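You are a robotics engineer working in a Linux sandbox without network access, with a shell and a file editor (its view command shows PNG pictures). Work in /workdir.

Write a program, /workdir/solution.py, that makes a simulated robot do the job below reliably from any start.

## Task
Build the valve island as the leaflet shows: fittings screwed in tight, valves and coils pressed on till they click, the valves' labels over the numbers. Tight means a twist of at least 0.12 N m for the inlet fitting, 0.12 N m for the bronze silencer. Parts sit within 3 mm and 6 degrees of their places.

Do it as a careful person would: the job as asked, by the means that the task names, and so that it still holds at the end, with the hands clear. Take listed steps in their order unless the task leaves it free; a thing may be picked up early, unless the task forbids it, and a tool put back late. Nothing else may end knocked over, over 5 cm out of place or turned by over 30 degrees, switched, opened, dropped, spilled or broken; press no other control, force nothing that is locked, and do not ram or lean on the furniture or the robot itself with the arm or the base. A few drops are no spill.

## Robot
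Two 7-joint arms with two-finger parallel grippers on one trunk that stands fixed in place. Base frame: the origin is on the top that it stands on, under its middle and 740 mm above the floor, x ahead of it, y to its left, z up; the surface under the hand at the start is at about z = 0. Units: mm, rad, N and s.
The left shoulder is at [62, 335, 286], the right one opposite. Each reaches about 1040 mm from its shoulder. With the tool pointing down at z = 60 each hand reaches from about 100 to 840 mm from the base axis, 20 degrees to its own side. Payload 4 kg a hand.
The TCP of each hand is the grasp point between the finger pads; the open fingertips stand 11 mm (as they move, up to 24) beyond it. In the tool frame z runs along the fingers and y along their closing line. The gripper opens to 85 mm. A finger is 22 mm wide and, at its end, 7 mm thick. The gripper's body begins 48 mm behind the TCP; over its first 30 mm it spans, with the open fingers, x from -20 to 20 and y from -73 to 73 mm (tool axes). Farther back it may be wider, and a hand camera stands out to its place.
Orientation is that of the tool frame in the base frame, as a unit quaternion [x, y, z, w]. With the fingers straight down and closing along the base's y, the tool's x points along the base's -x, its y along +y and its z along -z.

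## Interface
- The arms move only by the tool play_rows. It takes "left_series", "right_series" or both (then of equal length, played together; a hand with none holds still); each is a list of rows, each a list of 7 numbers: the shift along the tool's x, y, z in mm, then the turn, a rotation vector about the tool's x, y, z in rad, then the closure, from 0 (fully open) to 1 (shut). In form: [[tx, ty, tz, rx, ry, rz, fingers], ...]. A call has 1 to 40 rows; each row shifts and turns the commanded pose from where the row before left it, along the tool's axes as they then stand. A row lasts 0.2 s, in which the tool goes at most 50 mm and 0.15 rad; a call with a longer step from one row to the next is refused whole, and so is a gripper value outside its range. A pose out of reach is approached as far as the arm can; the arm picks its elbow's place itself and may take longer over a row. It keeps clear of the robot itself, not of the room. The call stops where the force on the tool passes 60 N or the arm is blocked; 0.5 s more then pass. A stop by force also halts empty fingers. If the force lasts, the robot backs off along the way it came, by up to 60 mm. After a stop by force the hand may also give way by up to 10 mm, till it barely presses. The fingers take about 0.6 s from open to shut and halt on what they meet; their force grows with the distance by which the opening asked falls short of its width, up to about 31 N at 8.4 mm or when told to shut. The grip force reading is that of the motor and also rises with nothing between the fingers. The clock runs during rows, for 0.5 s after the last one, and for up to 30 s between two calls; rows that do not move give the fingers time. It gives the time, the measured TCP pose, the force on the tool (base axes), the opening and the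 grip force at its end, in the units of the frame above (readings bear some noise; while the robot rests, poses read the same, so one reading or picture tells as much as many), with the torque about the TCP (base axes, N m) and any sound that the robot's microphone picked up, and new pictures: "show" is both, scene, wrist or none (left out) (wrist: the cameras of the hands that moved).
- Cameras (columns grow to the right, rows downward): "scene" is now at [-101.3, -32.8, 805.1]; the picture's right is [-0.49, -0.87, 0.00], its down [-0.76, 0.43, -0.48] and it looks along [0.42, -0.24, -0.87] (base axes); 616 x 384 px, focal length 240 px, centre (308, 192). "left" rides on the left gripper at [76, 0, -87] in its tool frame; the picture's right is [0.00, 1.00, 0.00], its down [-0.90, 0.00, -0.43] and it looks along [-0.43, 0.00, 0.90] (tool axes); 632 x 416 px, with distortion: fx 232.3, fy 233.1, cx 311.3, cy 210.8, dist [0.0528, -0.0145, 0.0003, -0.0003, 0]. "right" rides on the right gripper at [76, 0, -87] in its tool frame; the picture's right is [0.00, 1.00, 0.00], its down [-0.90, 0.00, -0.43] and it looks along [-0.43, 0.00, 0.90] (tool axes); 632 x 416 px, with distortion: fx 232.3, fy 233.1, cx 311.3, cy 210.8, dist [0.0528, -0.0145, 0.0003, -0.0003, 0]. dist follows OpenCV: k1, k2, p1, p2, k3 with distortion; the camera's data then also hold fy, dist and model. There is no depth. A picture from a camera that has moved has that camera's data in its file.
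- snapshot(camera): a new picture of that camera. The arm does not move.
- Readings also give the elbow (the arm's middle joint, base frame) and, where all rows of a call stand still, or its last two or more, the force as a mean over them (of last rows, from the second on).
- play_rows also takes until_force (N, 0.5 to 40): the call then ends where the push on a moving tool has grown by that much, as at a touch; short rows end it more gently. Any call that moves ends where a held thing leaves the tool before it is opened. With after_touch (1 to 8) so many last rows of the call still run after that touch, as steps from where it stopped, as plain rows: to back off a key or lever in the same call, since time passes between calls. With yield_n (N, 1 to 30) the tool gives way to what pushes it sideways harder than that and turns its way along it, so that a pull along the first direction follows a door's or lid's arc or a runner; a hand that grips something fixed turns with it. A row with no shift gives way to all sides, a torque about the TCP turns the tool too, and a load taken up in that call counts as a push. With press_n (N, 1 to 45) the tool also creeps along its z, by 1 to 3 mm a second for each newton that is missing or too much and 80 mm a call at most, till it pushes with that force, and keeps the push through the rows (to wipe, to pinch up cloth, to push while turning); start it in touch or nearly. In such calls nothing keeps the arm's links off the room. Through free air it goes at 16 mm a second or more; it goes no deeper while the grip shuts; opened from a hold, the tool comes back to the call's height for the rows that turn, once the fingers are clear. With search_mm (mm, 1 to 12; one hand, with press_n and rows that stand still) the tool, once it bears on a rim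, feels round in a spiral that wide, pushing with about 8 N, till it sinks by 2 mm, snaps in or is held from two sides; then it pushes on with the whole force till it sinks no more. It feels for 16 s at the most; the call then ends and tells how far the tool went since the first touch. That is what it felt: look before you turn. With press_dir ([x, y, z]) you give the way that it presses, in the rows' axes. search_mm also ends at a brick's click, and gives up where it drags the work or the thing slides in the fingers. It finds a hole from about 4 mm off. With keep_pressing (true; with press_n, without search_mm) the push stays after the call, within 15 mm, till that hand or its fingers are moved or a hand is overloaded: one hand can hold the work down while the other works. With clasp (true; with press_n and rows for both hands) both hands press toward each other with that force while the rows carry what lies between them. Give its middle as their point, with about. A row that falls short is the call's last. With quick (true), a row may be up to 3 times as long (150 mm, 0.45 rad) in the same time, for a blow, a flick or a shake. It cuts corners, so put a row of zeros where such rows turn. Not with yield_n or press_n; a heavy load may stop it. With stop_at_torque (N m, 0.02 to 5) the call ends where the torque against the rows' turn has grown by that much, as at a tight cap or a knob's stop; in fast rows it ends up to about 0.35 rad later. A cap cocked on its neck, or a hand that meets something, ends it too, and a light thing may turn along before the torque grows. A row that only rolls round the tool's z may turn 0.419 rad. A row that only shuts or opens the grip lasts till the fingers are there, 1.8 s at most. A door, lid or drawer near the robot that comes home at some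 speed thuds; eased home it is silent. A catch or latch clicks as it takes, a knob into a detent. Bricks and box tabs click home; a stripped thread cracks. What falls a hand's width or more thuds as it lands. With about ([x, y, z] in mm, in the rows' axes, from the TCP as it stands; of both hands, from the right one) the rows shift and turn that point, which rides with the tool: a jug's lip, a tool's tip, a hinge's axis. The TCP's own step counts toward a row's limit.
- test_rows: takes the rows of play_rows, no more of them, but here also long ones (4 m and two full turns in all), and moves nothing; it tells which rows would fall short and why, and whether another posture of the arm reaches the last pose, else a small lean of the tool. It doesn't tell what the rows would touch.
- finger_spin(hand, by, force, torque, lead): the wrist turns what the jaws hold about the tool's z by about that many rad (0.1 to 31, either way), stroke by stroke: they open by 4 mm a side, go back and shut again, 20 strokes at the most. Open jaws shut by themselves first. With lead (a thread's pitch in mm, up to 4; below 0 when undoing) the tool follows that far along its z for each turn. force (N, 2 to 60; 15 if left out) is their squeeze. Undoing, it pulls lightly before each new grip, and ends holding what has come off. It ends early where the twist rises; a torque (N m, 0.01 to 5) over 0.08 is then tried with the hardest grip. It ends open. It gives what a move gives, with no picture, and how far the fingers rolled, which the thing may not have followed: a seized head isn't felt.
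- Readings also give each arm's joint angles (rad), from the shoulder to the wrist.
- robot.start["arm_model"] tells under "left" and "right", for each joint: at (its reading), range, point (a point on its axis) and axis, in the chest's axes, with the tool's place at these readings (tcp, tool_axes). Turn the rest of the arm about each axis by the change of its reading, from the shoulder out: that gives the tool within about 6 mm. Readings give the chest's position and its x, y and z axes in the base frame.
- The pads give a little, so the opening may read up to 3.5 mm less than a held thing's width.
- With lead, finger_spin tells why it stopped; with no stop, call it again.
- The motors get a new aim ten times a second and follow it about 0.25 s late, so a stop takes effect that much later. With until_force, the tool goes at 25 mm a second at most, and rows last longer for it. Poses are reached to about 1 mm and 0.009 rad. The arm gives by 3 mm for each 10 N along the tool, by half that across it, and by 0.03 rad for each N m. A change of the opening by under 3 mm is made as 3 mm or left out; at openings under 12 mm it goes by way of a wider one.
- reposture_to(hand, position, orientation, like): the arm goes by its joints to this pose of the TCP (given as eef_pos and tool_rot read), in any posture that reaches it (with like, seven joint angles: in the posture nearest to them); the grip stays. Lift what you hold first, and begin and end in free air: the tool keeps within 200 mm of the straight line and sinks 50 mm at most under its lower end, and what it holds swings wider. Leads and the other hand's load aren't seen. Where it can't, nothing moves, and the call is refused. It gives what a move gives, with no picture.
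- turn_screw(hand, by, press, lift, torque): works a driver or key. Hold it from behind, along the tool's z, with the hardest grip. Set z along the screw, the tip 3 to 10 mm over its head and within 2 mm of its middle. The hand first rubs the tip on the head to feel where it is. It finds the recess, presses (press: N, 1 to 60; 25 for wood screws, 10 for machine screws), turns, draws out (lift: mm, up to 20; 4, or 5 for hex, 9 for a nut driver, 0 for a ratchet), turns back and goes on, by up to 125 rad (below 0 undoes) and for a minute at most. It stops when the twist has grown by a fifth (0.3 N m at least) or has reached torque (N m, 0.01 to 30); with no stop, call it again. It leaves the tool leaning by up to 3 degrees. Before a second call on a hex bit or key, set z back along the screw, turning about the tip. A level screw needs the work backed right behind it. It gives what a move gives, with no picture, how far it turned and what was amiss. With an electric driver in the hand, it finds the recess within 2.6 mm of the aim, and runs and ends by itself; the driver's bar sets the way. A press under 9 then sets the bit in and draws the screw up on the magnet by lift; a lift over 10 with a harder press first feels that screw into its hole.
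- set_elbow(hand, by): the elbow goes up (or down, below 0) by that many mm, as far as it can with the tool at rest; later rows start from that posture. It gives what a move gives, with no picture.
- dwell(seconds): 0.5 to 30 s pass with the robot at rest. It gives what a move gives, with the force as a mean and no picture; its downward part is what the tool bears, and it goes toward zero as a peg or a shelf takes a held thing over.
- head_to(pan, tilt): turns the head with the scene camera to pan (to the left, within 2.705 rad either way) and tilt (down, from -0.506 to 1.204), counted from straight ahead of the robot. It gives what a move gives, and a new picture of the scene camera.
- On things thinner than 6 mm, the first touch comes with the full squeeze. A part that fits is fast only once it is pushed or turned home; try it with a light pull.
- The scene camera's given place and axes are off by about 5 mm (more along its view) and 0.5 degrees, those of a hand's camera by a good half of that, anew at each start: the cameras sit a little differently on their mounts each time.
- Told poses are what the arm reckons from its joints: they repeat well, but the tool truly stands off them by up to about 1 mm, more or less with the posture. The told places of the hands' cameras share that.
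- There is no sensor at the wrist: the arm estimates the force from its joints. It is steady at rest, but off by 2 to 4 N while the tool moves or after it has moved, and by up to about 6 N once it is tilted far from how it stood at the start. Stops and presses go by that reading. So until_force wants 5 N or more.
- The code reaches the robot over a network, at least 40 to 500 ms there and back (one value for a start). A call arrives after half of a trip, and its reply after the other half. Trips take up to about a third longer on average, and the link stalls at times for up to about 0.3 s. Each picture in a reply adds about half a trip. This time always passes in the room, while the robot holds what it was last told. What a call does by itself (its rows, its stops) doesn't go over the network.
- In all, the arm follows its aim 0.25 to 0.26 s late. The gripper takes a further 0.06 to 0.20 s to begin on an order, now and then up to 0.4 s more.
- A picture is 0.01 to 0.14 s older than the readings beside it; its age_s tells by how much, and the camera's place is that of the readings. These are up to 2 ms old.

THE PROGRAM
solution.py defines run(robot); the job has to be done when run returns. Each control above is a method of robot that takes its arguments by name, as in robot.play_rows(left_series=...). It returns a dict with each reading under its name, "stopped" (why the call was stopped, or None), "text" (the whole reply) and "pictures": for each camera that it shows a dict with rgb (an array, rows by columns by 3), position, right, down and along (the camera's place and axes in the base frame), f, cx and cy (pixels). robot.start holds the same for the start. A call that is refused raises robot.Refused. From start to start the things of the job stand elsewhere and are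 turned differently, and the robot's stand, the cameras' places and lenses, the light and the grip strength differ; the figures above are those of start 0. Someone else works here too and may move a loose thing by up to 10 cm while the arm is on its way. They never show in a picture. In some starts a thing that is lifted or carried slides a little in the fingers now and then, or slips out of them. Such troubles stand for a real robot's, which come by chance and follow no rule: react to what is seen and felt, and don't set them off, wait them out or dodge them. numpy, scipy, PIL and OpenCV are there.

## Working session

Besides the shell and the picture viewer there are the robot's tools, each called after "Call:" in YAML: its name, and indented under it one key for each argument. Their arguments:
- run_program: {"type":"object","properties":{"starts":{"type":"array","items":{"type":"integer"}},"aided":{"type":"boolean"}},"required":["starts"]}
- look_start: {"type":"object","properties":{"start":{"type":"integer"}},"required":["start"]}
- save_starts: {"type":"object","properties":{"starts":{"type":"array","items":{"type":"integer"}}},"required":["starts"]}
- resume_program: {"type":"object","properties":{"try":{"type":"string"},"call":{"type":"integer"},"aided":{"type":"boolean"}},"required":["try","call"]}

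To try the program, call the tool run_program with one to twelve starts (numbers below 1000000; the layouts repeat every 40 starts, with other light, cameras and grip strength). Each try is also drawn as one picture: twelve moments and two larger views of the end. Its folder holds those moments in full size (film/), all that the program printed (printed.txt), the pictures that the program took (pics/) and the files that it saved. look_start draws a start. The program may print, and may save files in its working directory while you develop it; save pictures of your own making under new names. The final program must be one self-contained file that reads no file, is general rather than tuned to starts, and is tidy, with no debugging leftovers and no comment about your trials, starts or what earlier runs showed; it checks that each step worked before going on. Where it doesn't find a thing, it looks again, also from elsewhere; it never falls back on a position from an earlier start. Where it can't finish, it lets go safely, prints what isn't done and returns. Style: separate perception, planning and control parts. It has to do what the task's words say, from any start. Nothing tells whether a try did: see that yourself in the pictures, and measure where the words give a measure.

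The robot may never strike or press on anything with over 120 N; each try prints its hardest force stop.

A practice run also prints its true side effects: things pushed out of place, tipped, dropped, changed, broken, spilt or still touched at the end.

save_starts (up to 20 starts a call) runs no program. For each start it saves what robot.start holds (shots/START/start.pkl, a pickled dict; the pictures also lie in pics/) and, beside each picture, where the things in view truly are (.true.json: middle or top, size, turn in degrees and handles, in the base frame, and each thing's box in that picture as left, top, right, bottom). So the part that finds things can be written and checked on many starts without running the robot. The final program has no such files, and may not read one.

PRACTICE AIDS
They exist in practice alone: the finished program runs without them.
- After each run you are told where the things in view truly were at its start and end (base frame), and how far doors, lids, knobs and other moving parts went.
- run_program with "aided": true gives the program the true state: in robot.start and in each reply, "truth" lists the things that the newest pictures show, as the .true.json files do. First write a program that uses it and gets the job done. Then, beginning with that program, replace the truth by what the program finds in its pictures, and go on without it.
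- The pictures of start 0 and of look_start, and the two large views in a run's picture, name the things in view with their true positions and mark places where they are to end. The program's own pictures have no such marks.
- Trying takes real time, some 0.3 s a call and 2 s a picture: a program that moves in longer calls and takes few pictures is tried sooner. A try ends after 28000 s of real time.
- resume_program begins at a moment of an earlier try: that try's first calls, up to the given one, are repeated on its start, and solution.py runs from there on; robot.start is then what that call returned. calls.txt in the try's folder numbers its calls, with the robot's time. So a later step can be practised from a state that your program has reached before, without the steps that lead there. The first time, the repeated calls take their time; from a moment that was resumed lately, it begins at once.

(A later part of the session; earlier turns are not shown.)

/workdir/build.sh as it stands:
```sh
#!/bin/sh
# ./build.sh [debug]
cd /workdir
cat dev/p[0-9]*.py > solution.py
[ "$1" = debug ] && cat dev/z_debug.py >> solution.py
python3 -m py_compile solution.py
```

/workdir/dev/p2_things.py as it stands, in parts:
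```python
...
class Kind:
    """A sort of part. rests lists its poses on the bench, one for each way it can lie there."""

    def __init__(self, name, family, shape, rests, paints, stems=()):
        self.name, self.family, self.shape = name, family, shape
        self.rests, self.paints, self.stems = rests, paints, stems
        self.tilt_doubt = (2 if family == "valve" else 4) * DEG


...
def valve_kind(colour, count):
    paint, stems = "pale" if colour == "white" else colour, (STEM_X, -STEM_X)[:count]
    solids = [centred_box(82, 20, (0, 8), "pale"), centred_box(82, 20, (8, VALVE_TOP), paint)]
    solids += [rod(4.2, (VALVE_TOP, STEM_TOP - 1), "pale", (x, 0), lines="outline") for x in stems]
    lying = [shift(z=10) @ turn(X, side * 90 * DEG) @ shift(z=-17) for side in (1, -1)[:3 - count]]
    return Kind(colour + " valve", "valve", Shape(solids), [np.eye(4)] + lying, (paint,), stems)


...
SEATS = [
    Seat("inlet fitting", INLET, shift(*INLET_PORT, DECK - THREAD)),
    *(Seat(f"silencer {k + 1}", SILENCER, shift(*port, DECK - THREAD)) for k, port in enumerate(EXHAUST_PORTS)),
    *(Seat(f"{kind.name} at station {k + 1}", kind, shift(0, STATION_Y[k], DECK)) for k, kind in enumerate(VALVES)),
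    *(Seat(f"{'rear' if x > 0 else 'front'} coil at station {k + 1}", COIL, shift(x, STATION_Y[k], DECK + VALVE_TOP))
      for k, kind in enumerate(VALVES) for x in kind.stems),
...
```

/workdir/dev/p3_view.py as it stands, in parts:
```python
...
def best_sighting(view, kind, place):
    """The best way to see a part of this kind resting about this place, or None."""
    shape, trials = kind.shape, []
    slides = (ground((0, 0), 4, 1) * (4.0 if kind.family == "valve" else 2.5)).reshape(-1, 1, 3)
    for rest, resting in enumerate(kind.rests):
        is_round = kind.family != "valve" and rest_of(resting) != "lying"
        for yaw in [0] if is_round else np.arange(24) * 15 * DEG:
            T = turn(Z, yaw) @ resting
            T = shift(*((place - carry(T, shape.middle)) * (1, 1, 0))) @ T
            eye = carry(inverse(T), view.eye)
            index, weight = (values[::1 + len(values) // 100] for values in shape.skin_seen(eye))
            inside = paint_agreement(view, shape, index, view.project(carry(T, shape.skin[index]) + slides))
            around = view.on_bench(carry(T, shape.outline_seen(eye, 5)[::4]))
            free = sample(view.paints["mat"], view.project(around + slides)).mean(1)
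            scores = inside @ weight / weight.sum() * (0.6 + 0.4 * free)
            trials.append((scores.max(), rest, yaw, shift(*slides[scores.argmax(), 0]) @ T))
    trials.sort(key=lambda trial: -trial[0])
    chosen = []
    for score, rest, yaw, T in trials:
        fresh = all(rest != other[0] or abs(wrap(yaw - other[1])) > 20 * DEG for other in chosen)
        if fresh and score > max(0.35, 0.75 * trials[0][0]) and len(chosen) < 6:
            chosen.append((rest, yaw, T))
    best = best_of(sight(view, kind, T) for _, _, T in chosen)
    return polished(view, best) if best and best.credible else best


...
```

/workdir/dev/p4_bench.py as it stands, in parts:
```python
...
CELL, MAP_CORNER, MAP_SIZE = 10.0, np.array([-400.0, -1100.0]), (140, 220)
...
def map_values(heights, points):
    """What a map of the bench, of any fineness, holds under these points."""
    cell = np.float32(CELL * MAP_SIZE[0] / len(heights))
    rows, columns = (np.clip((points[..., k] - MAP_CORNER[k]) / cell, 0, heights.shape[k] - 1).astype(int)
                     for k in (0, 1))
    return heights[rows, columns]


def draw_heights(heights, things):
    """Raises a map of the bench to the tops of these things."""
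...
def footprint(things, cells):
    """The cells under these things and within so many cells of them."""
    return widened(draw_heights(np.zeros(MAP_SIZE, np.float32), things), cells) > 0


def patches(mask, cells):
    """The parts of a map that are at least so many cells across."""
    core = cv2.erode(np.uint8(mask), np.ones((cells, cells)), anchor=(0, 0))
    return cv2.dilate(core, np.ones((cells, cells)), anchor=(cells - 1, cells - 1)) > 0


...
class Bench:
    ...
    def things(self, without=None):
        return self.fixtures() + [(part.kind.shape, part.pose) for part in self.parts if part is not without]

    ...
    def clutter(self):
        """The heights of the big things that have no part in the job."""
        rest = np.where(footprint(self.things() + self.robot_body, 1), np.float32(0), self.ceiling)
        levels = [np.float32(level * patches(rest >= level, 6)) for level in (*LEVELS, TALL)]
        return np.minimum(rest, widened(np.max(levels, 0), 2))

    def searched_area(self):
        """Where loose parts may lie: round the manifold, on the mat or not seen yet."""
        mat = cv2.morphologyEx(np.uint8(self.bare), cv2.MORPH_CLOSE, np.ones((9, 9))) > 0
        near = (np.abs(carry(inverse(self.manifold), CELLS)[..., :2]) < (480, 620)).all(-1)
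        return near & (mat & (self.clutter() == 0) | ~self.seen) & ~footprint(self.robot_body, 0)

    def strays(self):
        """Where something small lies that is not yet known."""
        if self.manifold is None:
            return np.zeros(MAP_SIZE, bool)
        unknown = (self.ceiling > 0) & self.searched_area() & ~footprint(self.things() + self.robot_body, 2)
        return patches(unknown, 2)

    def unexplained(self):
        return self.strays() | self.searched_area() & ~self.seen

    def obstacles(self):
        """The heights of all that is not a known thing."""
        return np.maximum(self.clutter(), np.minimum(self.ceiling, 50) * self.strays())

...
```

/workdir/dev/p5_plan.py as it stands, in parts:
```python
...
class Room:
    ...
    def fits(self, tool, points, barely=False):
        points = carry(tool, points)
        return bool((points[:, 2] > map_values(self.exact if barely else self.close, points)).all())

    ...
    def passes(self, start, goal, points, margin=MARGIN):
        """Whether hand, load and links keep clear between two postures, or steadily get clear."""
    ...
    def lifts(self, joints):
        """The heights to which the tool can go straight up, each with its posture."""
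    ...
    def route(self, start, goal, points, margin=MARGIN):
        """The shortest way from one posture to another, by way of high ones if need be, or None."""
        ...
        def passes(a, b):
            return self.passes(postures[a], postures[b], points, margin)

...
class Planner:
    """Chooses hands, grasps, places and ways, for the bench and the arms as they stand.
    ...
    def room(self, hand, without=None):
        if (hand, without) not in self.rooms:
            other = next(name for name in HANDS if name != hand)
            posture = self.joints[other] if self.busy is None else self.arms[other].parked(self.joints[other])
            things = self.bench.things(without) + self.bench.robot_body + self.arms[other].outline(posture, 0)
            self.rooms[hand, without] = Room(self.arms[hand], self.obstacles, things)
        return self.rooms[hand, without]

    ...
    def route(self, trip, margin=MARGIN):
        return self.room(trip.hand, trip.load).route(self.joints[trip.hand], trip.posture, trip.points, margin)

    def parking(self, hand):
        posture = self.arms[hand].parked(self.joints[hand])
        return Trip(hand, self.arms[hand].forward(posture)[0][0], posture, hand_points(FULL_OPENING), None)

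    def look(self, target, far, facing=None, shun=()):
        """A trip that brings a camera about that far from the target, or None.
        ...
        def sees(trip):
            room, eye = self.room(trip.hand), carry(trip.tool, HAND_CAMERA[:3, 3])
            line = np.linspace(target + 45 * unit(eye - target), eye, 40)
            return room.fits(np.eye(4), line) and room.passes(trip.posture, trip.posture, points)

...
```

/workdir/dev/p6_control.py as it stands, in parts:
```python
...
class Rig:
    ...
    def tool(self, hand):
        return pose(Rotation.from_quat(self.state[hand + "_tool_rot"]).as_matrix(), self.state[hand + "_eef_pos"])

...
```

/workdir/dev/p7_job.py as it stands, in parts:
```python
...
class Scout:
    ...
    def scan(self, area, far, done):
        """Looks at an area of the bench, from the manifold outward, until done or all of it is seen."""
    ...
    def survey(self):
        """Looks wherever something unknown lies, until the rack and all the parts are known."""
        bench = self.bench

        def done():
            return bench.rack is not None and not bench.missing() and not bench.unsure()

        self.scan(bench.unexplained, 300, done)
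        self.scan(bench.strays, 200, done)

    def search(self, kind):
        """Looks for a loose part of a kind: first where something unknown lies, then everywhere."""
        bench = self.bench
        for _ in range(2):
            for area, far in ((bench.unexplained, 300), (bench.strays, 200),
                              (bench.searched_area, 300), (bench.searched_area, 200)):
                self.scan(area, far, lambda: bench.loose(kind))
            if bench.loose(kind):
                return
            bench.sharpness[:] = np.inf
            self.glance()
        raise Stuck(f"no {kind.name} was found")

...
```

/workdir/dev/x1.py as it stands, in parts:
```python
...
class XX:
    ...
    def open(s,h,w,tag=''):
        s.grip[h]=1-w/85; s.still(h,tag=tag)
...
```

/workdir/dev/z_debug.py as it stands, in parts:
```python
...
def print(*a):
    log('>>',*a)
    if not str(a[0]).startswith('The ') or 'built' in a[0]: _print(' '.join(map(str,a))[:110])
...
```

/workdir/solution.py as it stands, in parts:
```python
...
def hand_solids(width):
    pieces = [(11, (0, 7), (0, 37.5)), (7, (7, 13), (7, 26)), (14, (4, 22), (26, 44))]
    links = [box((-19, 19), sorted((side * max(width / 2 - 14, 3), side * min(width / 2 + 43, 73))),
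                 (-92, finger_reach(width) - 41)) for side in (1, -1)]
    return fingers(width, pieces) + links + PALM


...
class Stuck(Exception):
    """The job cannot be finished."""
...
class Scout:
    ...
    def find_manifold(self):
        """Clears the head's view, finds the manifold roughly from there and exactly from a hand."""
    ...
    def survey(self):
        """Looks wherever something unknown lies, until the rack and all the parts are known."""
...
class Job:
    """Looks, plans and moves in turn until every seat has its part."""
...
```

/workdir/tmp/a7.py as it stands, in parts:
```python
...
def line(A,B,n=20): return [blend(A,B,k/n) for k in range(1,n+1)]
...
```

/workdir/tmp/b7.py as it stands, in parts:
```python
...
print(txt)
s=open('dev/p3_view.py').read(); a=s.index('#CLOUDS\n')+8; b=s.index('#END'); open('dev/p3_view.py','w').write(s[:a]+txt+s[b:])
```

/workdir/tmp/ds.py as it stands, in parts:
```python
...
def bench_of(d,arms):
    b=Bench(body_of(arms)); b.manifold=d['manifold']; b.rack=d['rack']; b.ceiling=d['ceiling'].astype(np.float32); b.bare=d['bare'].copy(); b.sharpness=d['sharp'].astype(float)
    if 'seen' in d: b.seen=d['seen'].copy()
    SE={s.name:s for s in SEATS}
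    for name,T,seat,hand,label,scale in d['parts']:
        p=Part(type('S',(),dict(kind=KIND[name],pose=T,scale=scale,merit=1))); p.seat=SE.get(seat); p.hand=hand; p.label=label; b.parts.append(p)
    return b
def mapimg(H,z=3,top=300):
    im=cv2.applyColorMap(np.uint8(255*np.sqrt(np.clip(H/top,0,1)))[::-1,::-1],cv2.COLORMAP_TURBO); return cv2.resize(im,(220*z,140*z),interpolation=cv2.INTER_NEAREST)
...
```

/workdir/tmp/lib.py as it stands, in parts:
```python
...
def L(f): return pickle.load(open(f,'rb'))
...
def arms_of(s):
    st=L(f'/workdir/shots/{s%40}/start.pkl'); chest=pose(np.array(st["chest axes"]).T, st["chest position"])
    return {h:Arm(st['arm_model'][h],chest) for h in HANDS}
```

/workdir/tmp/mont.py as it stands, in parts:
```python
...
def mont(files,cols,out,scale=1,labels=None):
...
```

```bash
cd /workdir && export OMP_NUM_THREADS=1 && python3 - <<'E'
import re
p='dev/p2_things.py'; s=open(p).read()
s=s.replace('''    """A sort of part. rests lists its poses on the bench, one for each way it can lie there."""
''','''    """A sort of part. rests lists its poses on the bench, and guises those of them that look different."""
''')
s=s.replace('''        self.tilt_doubt =''','''        self.guises = rests[:2] if len(stems) == 2 else rests
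        self.tilt_doubt =''')
s=s.replace("for side in (1, -1)[:3 - count]]","for side in (1, -1)]")
open(p,'w').write(s)
p='dev/p3_view.py'; s=open(p).read()
s=s.replace("enumerate(kind.rests)","enumerate(kind.guises)")
open(p,'w').write(s)
E
cat > tmp/z_survey.py <<'E'
def _b(self):
    self.scout.find_manifold(); self.scout.survey(); raise Stuck('survey only')
Job.build=_b
Job.finish=lambda self: None
E
./build.sh debug && cat tmp/z_survey.py >> solution.py && time timeout 570 python3 tmp/c2.py
```

```text
40 cpu 26 way 88 i:Rr25R s:Rr32*R s:Rl7Ru32*R r:Ru35R15 w:Ru35R15 b:LlLu35L y:Llw26Lu35L g:Lu35R15 o:Lu35R15 c:R30 c:R15 c:R15 c:R15 c:Ru45R15 c:R15 c:R15 c:R15 c:R15
41 cpu 36 way 88 i:RlRr25R s:Lr32L s:Ll7w44Lr32L r:Lu45R tight w:Rl25w26Ru35R b:Ru25*R y:Ru35R g:Lu25L o:Lu25L c:L15 c:Lu*L15 c:L c:L c:L c:L c:L c:L tight c:L15
45 cpu 25 way 90 i:Lr25R s:Rr32w17R s:Rl28Rr32R r:Rlw26Ru25R w:Ru55R b:Lu35L y:Llw26Lu45L g:Lu35L o:Lu25L c:L15 c:L15 c:L c:L tight c:L c:L c:L15 tight c:L15 c:L15
44 cpu 48 way 113 tight i:Rl55Lr25R tight NOROUTE s:Rl7*w44Rr32*R s:Lr32L r:Lu25L30 w:Lu35*L15 b:Ru45R y:Ll45w26Ru25R15 g:Ll25w26Lu35R o:Llw26Lu35L15 c:L15 c:R c:R c:R c:R15 c:L15 c:Lu30*L15 c:L c:L15
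47 cpu 36 way 100 i:Ru45L s:Rl7Rr32R s:Rl17w44Rr32R r:Rl12Ru35R15 w:Ru25R15 b:Rl12Ru35R15 y:Rlw26Ru25R15 g:Rl45w26Ru45R15 o:Rl45w26Lu35R15 c:R15 c:R15 c:R15 c:R15 c:R15 c:R c:R15 c:R15 c:R15
52 cpu 29 way 84 i:Rr45R s:Rl28Rr32R s:Rl7Ru32L r:Lu35L w:Lu35L b:Lu45L y:Llw26Lu25L g:Ll25w26Ru35R15 o:Ru25R15 c:R15 c:R15 c:R15 c:L c:L c:L c:L15 c:L30 c:L30
53 cpu 28 way 90 i:Rr25R s:Rr62R s:Rl45w44Rr42L r:Lu35L15 w:Lu35L tight b:LlRu45R15 y:Rlw26Ru25R15 g:Rlw26Ru35R o:Lu35L15 c:L c:L c:L c:L c:L c:L c:L c:L15 c:L15
54 cpu 36 way 100 i:Rl35Rr25R s:Rr32L s:Ll28Lr42L r:Ll25w26Lu25L15 w:Ll25w26Ru25R15 b:Ru35R y:Lu35L g:Ru25R15 o:Rl25w26Lu25L c:Lu*L c:R30 c:R15 c:R30 c:R15 c:R30 c:R15 c:R
55 cpu 24 way 92 i:Rr25*w19R tight s:Rr62R s:Rl17w44Rr32R r:Ru25R15 tight NOROUTE w:Rl25w26Ru35R b:Lu35L y:Lu25L15 g:Llw26Ru45R o:Lu25L15 c:L c:L15 c:L c:L c:L c:L c:L c:L tight NOROUTE c:L
66 cpu 21 way 84 i:Rr45R s:Rr42R tight NOROUTE s:Lr52*L r:Ll25w26Lu25L15 w:Ll*w26Lu25L15 b:Lu25L15 tight NOROUTE y:Ru35R15 g:Lu35L o:Lu45L c:L15 c:R c:R15 c:R15 c:R15 c:R15 c:L c:L15 c:R
real	2m42.376s
user	5m4.294s
sys	0m4.588s
```

Call:
run_program:
  starts: [42,43]

```text
start 42: the program ran to its end; ended at 59 s after 18 calls; force stops 0; side effects: none; picture: runs/018_start42/film.png
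truly, at the start (base frame, mm): red valve middle [362.0, 125.0, 10.0], turned 76.0 degrees; white valve middle [259.0, 302.0, 10.0], turned 31.0 degrees; blue valve middle [116.0, 163.0, 10.0], turned -143.0 degrees; yellow valve middle [437.0, -82.0, 10.0], turned 128.0 degrees; green valve middle [113.0, 20.0, 10.0], turned -115.0 degrees; orange valve middle [444.0, 343.0, 10.0], turned 109.0 degrees; solenoid coil middle [334.0, 22.0, 11.0], turned 132.0 degrees; solenoid coil middle [355.0, -427.0, 11.0], turned 22.0 degrees; solenoid coil middle [125.0, -86.0, 11.0], turned -147.0 degrees; solenoid coil middle [437.0, 25.0, 11.0], turned -41.0 degrees; solenoid coil middle [171.0, -88.0, 11.0], turned -62.0 degrees; solenoid coil middle [526.0, -331.0, 11.0], turned -1.0 degrees; solenoid coil middle [192.0, -37.0, 11.0], turned 72.0 degrees; solenoid coil middle [260.0, -252.0, 11.0], turned -168.0 degrees; solenoid coil middle [368.0, -217.0, 11.0], turned -68.0 degrees; inlet fitting middle [214.0, -317.0, 12.0], turned -62.0 degrees
truly, at the end (base frame, mm): red valve middle [362.0, 125.0, 10.0], turned 76.0 degrees; white valve middle [259.0, 302.0, 10.0], turned 31.0 degrees; blue valve middle [116.0, 163.0, 10.0], turned -143.0 degrees; yellow valve middle [437.0, -82.0, 10.0], turned 128.0 degrees; green valve middle [113.0, 20.0, 10.0], turned -115.0 degrees; orange valve middle [444.0, 343.0, 10.0], turned 109.0 degrees; solenoid coil middle [334.0, 22.0, 11.0], turned 132.0 degrees; solenoid coil middle [125.0, -86.0, 11.0], turned -147.0 degrees; solenoid coil middle [437.0, 25.0, 11.0], turned -41.0 degrees; solenoid coil middle [171.0, -88.0, 11.0], turned -62.0 degrees; solenoid coil middle [526.0, -331.0, 11.0], turned -1.0 degrees;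 solenoid coil middle [192.0, -37.0, 11.0], turned 72.0 degrees; solenoid coil middle [260.0, -252.0, 11.0], turned -168.0 degrees; solenoid coil middle [368.0, -217.0, 11.0], turned -68.0 degrees; inlet fitting middle [214.0, -317.0, 12.0], turned -62.0 degrees; bronze silencer middle [324.0, -347.0, 11.0], turned 170.0 degrees
Gave up: survey only
Not done: inlet fitting, silencer 1, silencer 2, red valve at station 1, white valve at station 2, blue valve

start 43: the program ran to its end; ended at 153 s after 46 calls; force stops 0; side effects: none; picture: runs/018_start43/film.png
truly, at the start (base frame, mm): red valve middle [170.0, 275.0, 10.0], turned -142.0 degrees; white valve middle [444.0, 177.0, 10.0], turned -142.0 degrees; blue valve middle [355.0, 438.0, 10.0], turned 133.0 degrees; yellow valve middle [260.0, 289.0, 10.0], turned 109.0 degrees; green valve middle [448.0, 312.0, 10.0], turned -139.0 degrees; orange valve middle [229.0, 396.0, 10.0], turned 103.0 degrees; solenoid coil middle [455.0, -41.0, 11.0], turned -129.0 degrees; solenoid coil middle [580.0, -183.0, 11.0], turned -111.0 degrees; solenoid coil middle [382.0, -112.0, 11.0], turned 68.0 degrees; solenoid coil middle [421.0, 47.0, 11.0], turned -172.0 degrees; solenoid coil middle [210.0, -249.0, 11.0], turned -119.0 degrees; solenoid coil middle [181.0, 43.0, 11.0], turned -74.0 degrees; solenoid coil middle [355.0, 192.0, 11.0], turned -132.0 degrees; solenoid coil middle [116.0, 13.0, 11.0], turned 64.0 degrees; solenoid coil middle [337.0, -1.0, 11.0], turned -99.0 degrees; inlet fitting middle [192.0, -159.0, 12.0], turned 143.0 degrees
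truly, at the end (base frame, mm): red valve middle [170.0, 275.0, 10.0], turned -142.0 degrees; white valve middle [444.0, 177.0, 10.0], turned -142.0 degrees; blue valve middle [355.0, 438.0, 10.0], turned 133.0 degrees; yellow valve middle [260.0, 289.0, 10.0], turned 109.0 degrees; green valve middle [448.0, 312.0, 10.0], turned -139.0 degrees; orange valve middle [229.0, 396.0, 10.0], turned 103.0 degrees; solenoid coil middle [455.0, -41.0, 11.0], turned -129.0 degrees; solenoid coil middle [580.0, -183.0, 11.0], turned -111.0 degrees; solenoid coil middle [382.0, -112.0, 11.0], turned 68.0 degrees; solenoid coil middle [421.0, 47.0, 11.0], turned -172.0 degrees; solenoid coil middle [210.0, -249.0, 11.0], turned -119.0 degrees; solenoid coil middle [181.0, 43.0, 11.0], turned -74.0 degrees; solenoid coil middle [355.0, 192.0, 11.0], turned -132.0 degrees; solenoid coil middle [116.0, 13.0, 11.0], turned 64.0 degrees; solenoid coil middle [337.0, -1.0, 11.0], turned -99.0 degrees; inlet fitting middle [192.0, -159.0, 12.0], turned 143.0 degrees
Gave up: survey only
Not done: inlet fitting, silencer 1, silencer 2, red valve at station 1, white valve at station 2, blue valve
```

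```bash
cd /workdir && cat runs/018_start42/log.txt; cat runs/018_start43/log.txt | cut -c1-260
```

```text
  1 5 repo l [359.3 656.2 359.1] w 85.1 F [-0.7, -1.0, 2.2]
  2 9 repo l [-128.9  600.6  360. ] w 85.1 F [-2.2, -0.3, 1.0]
  3 11 play r [ 496.3 -395.4  358.6] w 85.1 F [0.4, 0.2, 0.8]
  4 15 repo r [ 208.3 -686.1  346.7] w 85.1 F [2.2, 0.0, -0.8]
  5 19 repo r [-128.3 -600.8  360.4] w 85.1 F [0.5, -0.6, -1.1]
  8 28 repo r [ 355.2 -535.   360.1] w 85.1 F [0.4, 0.8, -0.4]
  9 33 repo r [257.1 -30.4 183.6] w 85.1 F [1.8, 1.7, 1.1]
  10 view r [289.5  32.3 265.4] cpu 3
    found [('coil', 'u', [333.0, 22.0], 0.66), ('coil', 'u', [437.0, 25.0], 0.6), ('green valve', 'l', [111.0, 21.0], 0.56), ('coil', 'u', [368.0, -218.0], 0.49), ('coil', 'u', [191.0, -37.0], 0.48), ('yellow valve', 'l', [437.0, -83.0], 0.46), ('coil', 'u', [170.0, -88.0], 0.46), ('coil', 'u', [259.0, -254.0], 0.45), ('coil', 'u', [124.0, -86.0], 0.44)] doubted []
  11 41 repo r [364.7  95.6 115. ] w 85.1 F [-0.3, -0.2, 0.3]
  12 view r [397.1 158.3 196.8] cpu 8
    found [('red valve', 'l', [360.0, 124.0], 0.5)] doubted []
  13 47 repo r [ 328.8 -139.3  179.8] w 85.1 F [2.5, 1.2, -0.1]
  14 49 repo r [ 406.2 -294.7  115.3] w 85.1 F [-0.2, 0.6, 0.1]
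  15 view r [ 469.4 -327.1  196.7] cpu 11
    found [('coil', 'u', [354.0, -427.0], 0.67), ('coil', 'u', [437.0, 28.0], 0.63), ('silencer', 'l', [324.0, -346.0], 0.48), ('silencer', 'l', [437.0, -470.0], 0.34)] doubted [('coil', [437.0, 25.0])]
  16 55 repo r [ 328.7 -139.3  180. ] w 85.1 F [2.7, 0.3, 0.8]
  17 58 repo r [125.5 146.4 115.1] w 85.1 F [1.8, 0.0, -0.6]
  18 view r [ 87.  205.9 196.6] cpu 13
    found [('white valve', 'l', [259.0, 302.0], 0.54), ('blue valve', 'l', [115.0, 164.0], 0.52)] doubted []
SURVEY missing ['inlet fitting', 'orange valve', 'coil'] rack False t 57.9
>> Gave up: survey only
>> Not done: inlet fitting, silencer 1, silencer 2, red valve at station 1, white valve at station 2, blue valve at station 3, yellow valve at station 4, green valve at station 5, orange valve at station 6, rear coil at station 1, front coil at station 1, rear coil at station 2, rear coil at station 3, front coil at station 3, rear coil at station 4, rear coil at station 5, rear coil at station 6, front coil at station 6
END cpu 16
  1 2 play l [493.5 386.1 371.2] w 85.1 F [-1.6, -0.8, -1.0]
  2 7 repo l [205.6 684.4 344.9] w 85.1 F [-1.9, 0.1, 1.3]
  3 11 repo l [-128.2  601.   359.5] w 85.1 F [-1.8, -0.3, 1.1]
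  4 14 repo r [ 224.3 -443.7  360.5] w 85.1 F [1.7, 0.3, 1.0]
  5 19 repo r [-127.6 -601.5  359.7] w 85.1 F [3.2, -0.8, 0.4]
  8 26 repo r [ 130.  -517.3  359.6] w 85.1 F [1.8, 0.9, -1.5]
  9 30 repo r [ 396.1 -351.1  296.2] w 85.1 F [2.1, -0.6, -1.6]
  10 34 repo r [268.6  68.6 184.2] w 85.1 F [1.9, 1.3, -1.7]
  11 view r [204.  105.5 268.2] cpu 3
    found [('white valve', 'l', [443.0, 178.0], 0.6), ('coil', 'u', [115.0, 13.0], 0.51), ('coil', 'u', [180.0, 43.0], 0.47), ('coil', 'u', [354.0, 193.0], 0.46), ('yellow valve', 'l', [260.0, 290.0], 0.45), ('coil', 'u', [421.0, 47.0], 0.38), ('inlet fitting'
  12 48 repo r [209.2 308.4 197.7] w 85.1 F [3.4, 1.7, -2.5]
  13 view r [295.  259.9 251.4] cpu 7
    found [('orange valve', 'l', [229.0, 396.0], 0.57), ('red valve', 'l', [170.0, 275.0], 0.53), ('blue valve', 'l', [357.0, 437.0], 0.29)] doubted []
  14 53 repo r [ 419.1 -197.8  302.1] w 85.1 F [1.8, 1.3, -0.5]
  15 54 play r [ 419.4 -198.   211.5] w 85.1 F [2.4, -0.3, 0.0]
  16 view r [ 484.3 -234.5  295.5] cpu 9
    found [('coil', 'u', [580.0, -183.0], 0.46), ('silencer', 'l', [312.0, -329.0], 0.44), ('silencer', 'l', [330.0, -207.0], 0.4)] doubted [('coil', [382.0, -112.0])]
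  17 60 repo r [ 355.4 -534.9  360.9] w 85.1 F [2.8, 0.9, -1.2]
  18 65 repo r [-127.9 -601.2  359.7] w 85.1 F [2.5, 1.0, 0.1]
  19 73 repo l [-79.  425.5 172.3] w 85.1 F [-3.4, -0.1, -1.5]
  20 view l [-171.9  483.4  200.1] cpu 11
  21 80 repo l [224.2 444.  360.2] w 85.1 F [-3.0, -0.3, 0.9]
  22 84 repo l [428.9 151.9 322.8] w 85.1 F [-1.9, 1.4, -0.3]
  23 87 repo l [ 159.3 -258.3  197.3] w 85.1 F [-0.7, -0.6, 0.9]
  24 view l [ 246.  -211.6  252.7] cpu 12
    found [('coil', 'u', [209.0, -250.0], 0.68)] doubted []
  25 94 repo l [135.2 170.9 172.6] w 85.1 F [-0.8, -2.5, 0.9]
  26 view l [186.7  74.3 200.6] cpu 13
  27 100 repo l [293.6 467.2 247. ] w 85.1 F [-0.2, -0.7, 1.1]
  28 105 repo l [-128.   601.   359.7] w 85.1 F [-0.4, 0.7, 0.0]
  29 108 repo r [ -79.  -425.2  171.9] w 85.1 F [1.4, 0.5, 0.5]
  30 view r [-173.3 -480.4  197.9] cpu 14
  31 112 repo r [ -31.5 -678.   360.9] w 85.1 F [3.5, 1.2, 0.3]
  32 115 repo r [ 129.7 -517.1  360.4] w 85.1 F [3.0, 0.2, -1.7]
  33 119 repo r [ 420.7 -186.3  287.3] w 85.1 F [1.1, 0.7, 0.7]
  34 123 repo r [ 84.4 190.8 172. ] w 85.1 F [4.4, 2.3, 0.6]
  35 view r [139.5  96.5 198.1] cpu 15
  36 125 play r [ 85.3 190.3 212.6] w 85.1 F [2.5, 1.8, -2.4]
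  37 130 repo r [ 105.6 -171.   172. ] w 85.1 F [2.0, 0.8, -0.9]
  38 view r [159.5 -75.9 197.8] cpu 15
  39 134 repo r [ 175.5 -240.7  172.5] w 85.1 F [3.0, 1.3, -0.1]
  40 view r [ 229.4 -145.7  198.3] cpu 17
  41 140 repo r [199.5 305.4 171.7] w 85.1 F [2.7, 0.0, -0.7]
  42 view r [294.2 251.  197.9] cpu 18
  43 146 repo r [ 127.4 -141.8  359.7] w 85.1 F [1.7, -0.1, -0.9]
  44 150 repo r [ -94.  -202.4  360.4] w 85.1 F [2.8, 1.1, 1.0]
  45 152 repo r [ -99.4 -254.6  172. ] w 85.1 F [2.7, -0.8, 0.3]
  46 view r [-194.2 -200.2  197.7] cpu 19
SURVEY missing [] rack True t 152.3
>> Gave up: survey only
>> Not done: inlet fitting, silencer 1, silencer 2, red valve at station 1, white valve at station 2, blue valve at station 3, yellow valve at station 4, green valve at station 5, orange valve at station 6, rear coil at station 1, front coil at station 1, rear
END cpu 19
```

```bash
cd /workdir && export OMP_NUM_THREADS=1 && cat > tmp/c7.py <<'E'
import sys; sys.path.insert(0,'/workdir/tmp')
from ds import *
ims=[]
for f in sys.argv[1:]:
    s=int(f.split('start')[1].split('/')[0]); arms=arms_of(s); d=L(f); b=bench_of(d,arms)
    H=draw_heights(b.obstacles(),b.things()); 
    m=np.zeros((*MAP_SIZE,3),np.uint8); m[b.bare]=(60,90,60); m[b.searched_area()]+=np.uint8((60,0,0)); m[b.unexplained()]=(0,255,255); m[b.strays()]=(0,0,255); m[footprint(b.things(),0)]=255; m[(b.sharpness<1.7)]+=np.uint8((0,0,0))
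    m[b.clutter()>0]=(0,100,200)
    ims+= [mapimg(b.ceiling),cv2.resize(m[::-1,::-1],(660,420),interpolation=cv2.INTER_NEAREST)]
mont(ims,2,'tmp/o.png',1.0)
E
python3 tmp/c7.py runs/018_start42/bench.pkl runs/018_start43/bench.pkl
```

```text
(no output)
```

View /workdir/tmp/o.png

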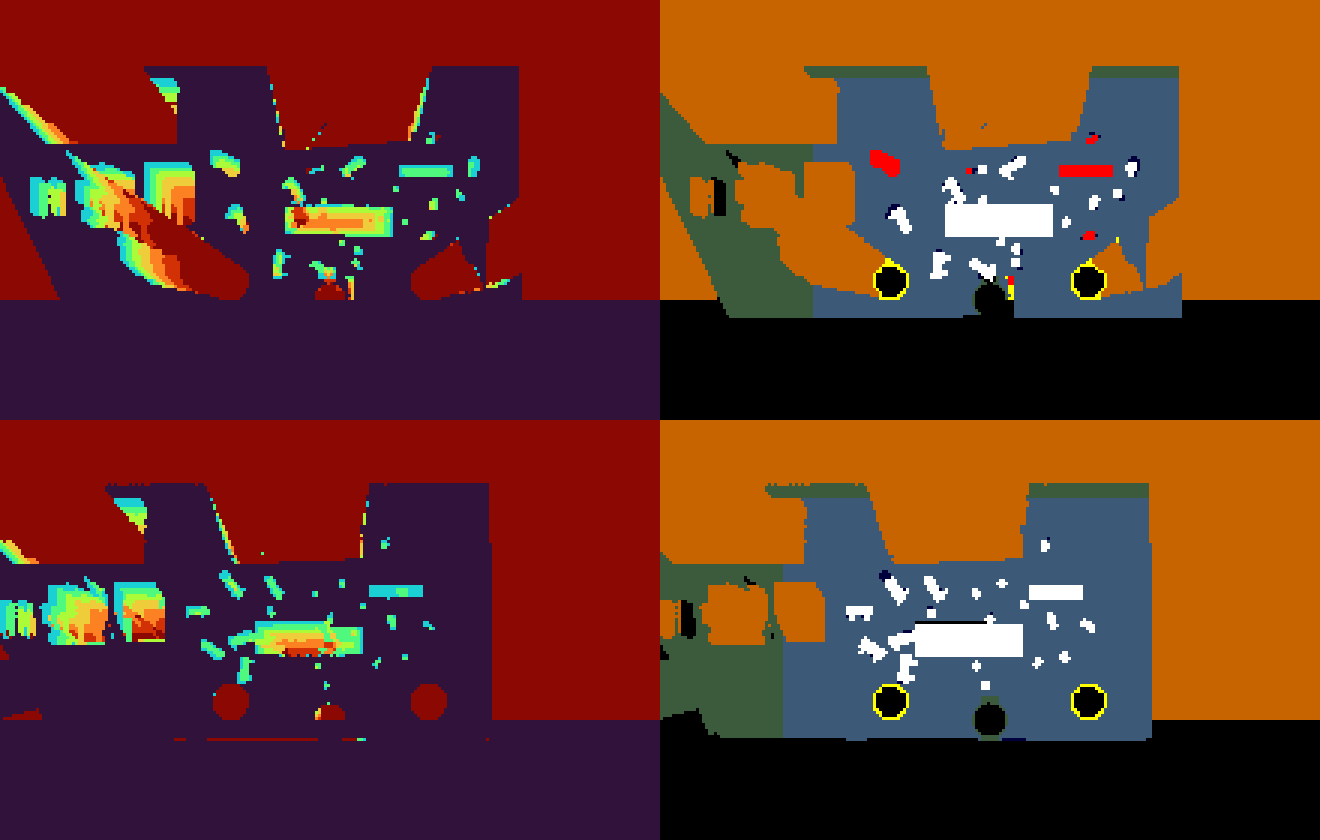

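```bash
cd /workdir && export OMP_NUM_THREADS=1 && cat > tmp/c8.py <<'E'
import sys; sys.path.insert(0,'/workdir/tmp')
from ds import *
arms=arms_of(42); d=L('runs/018_start42/v0018.pkl'); b=bench_of(L('runs/018_start42/bench.pkl'),arms)
P=Planner(arms,b,d['joints'],'right')
for t in [(444,343,10),(430,-320,10),(214,-317,10),(526,-331,10)]:
    for far in (300,200):
        tr=P.look(np.array(t,float),far); print(t,far,tr and (tr.hand,tr.tool[:3,3],tr.posture))
pk=P.parking('right'); print([bool(P.route(pk,m)) for m in (15,3)])
r=P.room('right'); print(r.passes(pk.posture,pk.posture,pk.points), r.passes(d['joints']['right'],d['joints']['right'],pk.points),[ (h,r.passes(q,q,pk.points)) for h,q in r.lifts(d['joints']['right'])])
E
python3 tmp/c8.py
```

```text
(444, 343, 10) 300 ('right', array([412.03, 287.62, 201.52]), array([ 1.05,  0.8 , -0.  ,  1.05,  0.  ,  0.94, -0.01]))
(444, 343, 10) 200 ('right', array([444.  , 286.35, 101.79]), array([ 0.93,  0.98, -0.  ,  1.  , -0.27,  0.89,  0.79]))
(430, -320, 10) 300 ('right', array([ 430.  , -314.59,  211.84]), array([0.04, 0.26, 0.  , 1.89, 0.  , 0.99, 1.53]))
(430, -320, 10) 200 ('right', array([ 411.08, -309.08,  115.63]), array([ 0.06,  0.39, -0.  ,  2.1 , -0.  ,  0.65, -0.58]))
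(214, -317, 10) 300 ('right', array([ 251.06, -252.81,  197.82]), array([0.61, 0.16, 0.  , 2.16, 0.16, 1.15, 0.35]))
(214, -317, 10) 200 ('right', array([ 250.97, -295.65,  109.05]), array([ 0.34,  0.56, -0.  ,  2.11,  0.12,  1.08,  0.09]))
(526, -331, 10) 300 ('right', array([ 528.71, -335.69,  211.84]), array([-0.01,  0.46, -0.  ,  1.57, -0.  ,  1.11, -1.03]))
(526, -331, 10) 200 ('right', array([ 526.  , -346.6 ,  116.73]), array([-0.26,  0.64, -0.  ,  1.68, -0.42,  0.95, -1.05]))
[True, True]
True True [(0, True), (np.int64(40), True), (np.int64(90), True), (np.int64(160), True), (np.int64(240), True), (np.int64(330), True)]
```

```bash
cd /workdir && export OMP_NUM_THREADS=1 && cat >> tmp/c8.py <<'E'
d2=bench_of(d,arms)
mont([mapimg(np.minimum(d2.sharpness,3),top=3),mapimg(np.minimum(b.sharpness,3),top=3)],2,'tmp/o.png',1.0)
E
python3 tmp/c8.py >/dev/null; cat runs/018_start42/calls.txt | tail -5 | cut -c1-200
```

```text
14 49.2 s reposture_to
15 49.5 s snapshot
16 54.7 s reposture_to
17 57.9 s reposture_to
18 58.2 s snapshot
```

View /workdir/tmp/o.png

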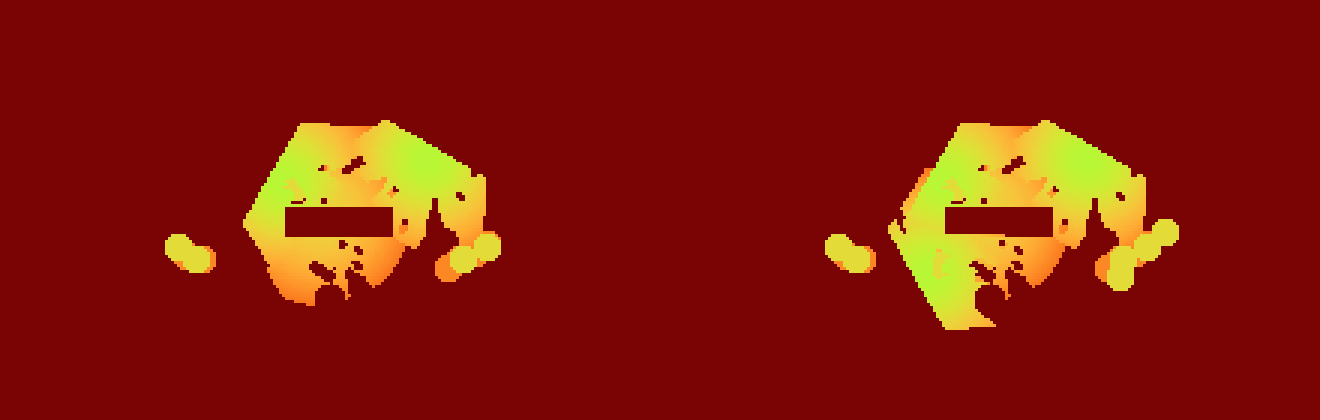

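```bash
cd /workdir && python3 - <<'E'
p='dev/p4_bench.py'; s=open(p).read()
s=s.replace('''        return near & (mat & (self.clutter() == 0) | ~self.seen) & ~footprint(self.robot_body, 0)
''','''        return near & (mat & (self.clutter() == 0) | ~self.seen) & ~footprint(self.robot_body, 1)
''')
s=s.replace('''        return patches(unknown, 2)

    def unexplained(self):
        return self.strays() | self.searched_area() & ~self.seen
''','''        return patches(unknown, 2)

    def sighted_strays(self):
        return self.strays() & self.seen

    def unexplained(self):
        return self.strays() | patches(self.searched_area() & ~self.seen, 2)
''')
open(p,'w').write(s)
p='dev/p5_plan.py'; s=open(p).read()
s=s.replace('''            return room.fits(np.eye(4), line) and''','''            line = line[map_values(self.bench.seen, line)]
            return room.fits(np.eye(4), line) and''')
open(p,'w').write(s)
p='dev/p7_job.py'; s=open(p).read()
s=s.replace('''        self.scan(bench.unexplained, 300, done)
        self.scan(bench.strays, 200, done)
''','''        for area, far in ((bench.sighted_strays, 300), (bench.sighted_strays, 200), (bench.unexplained, 300)):
            self.scan(area, far, done)
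''')
s=s.replace('''            for area, far in ((bench.unexplained, 300), (bench.strays, 200),
''','''            for area, far in ((bench.sighted_strays, 300), (bench.unexplained, 300), (bench.strays, 200),
''')
open(p,'w').write(s)
E
cat >> dev/z_debug.py <<'E'
if _START//1000==1: SEATS[:]=[SEATS[k] for k in (3,4,9,10,11)]
if _START//1000==2: SEATS[:]=[SEATS[k] for k in (1,)]
if _START//1000==3: SEATS[:]=SEATS[3:]
if _START//1000==4: SEATS[:]=[]
E
./build.sh debug
```

```text
(no output)
```

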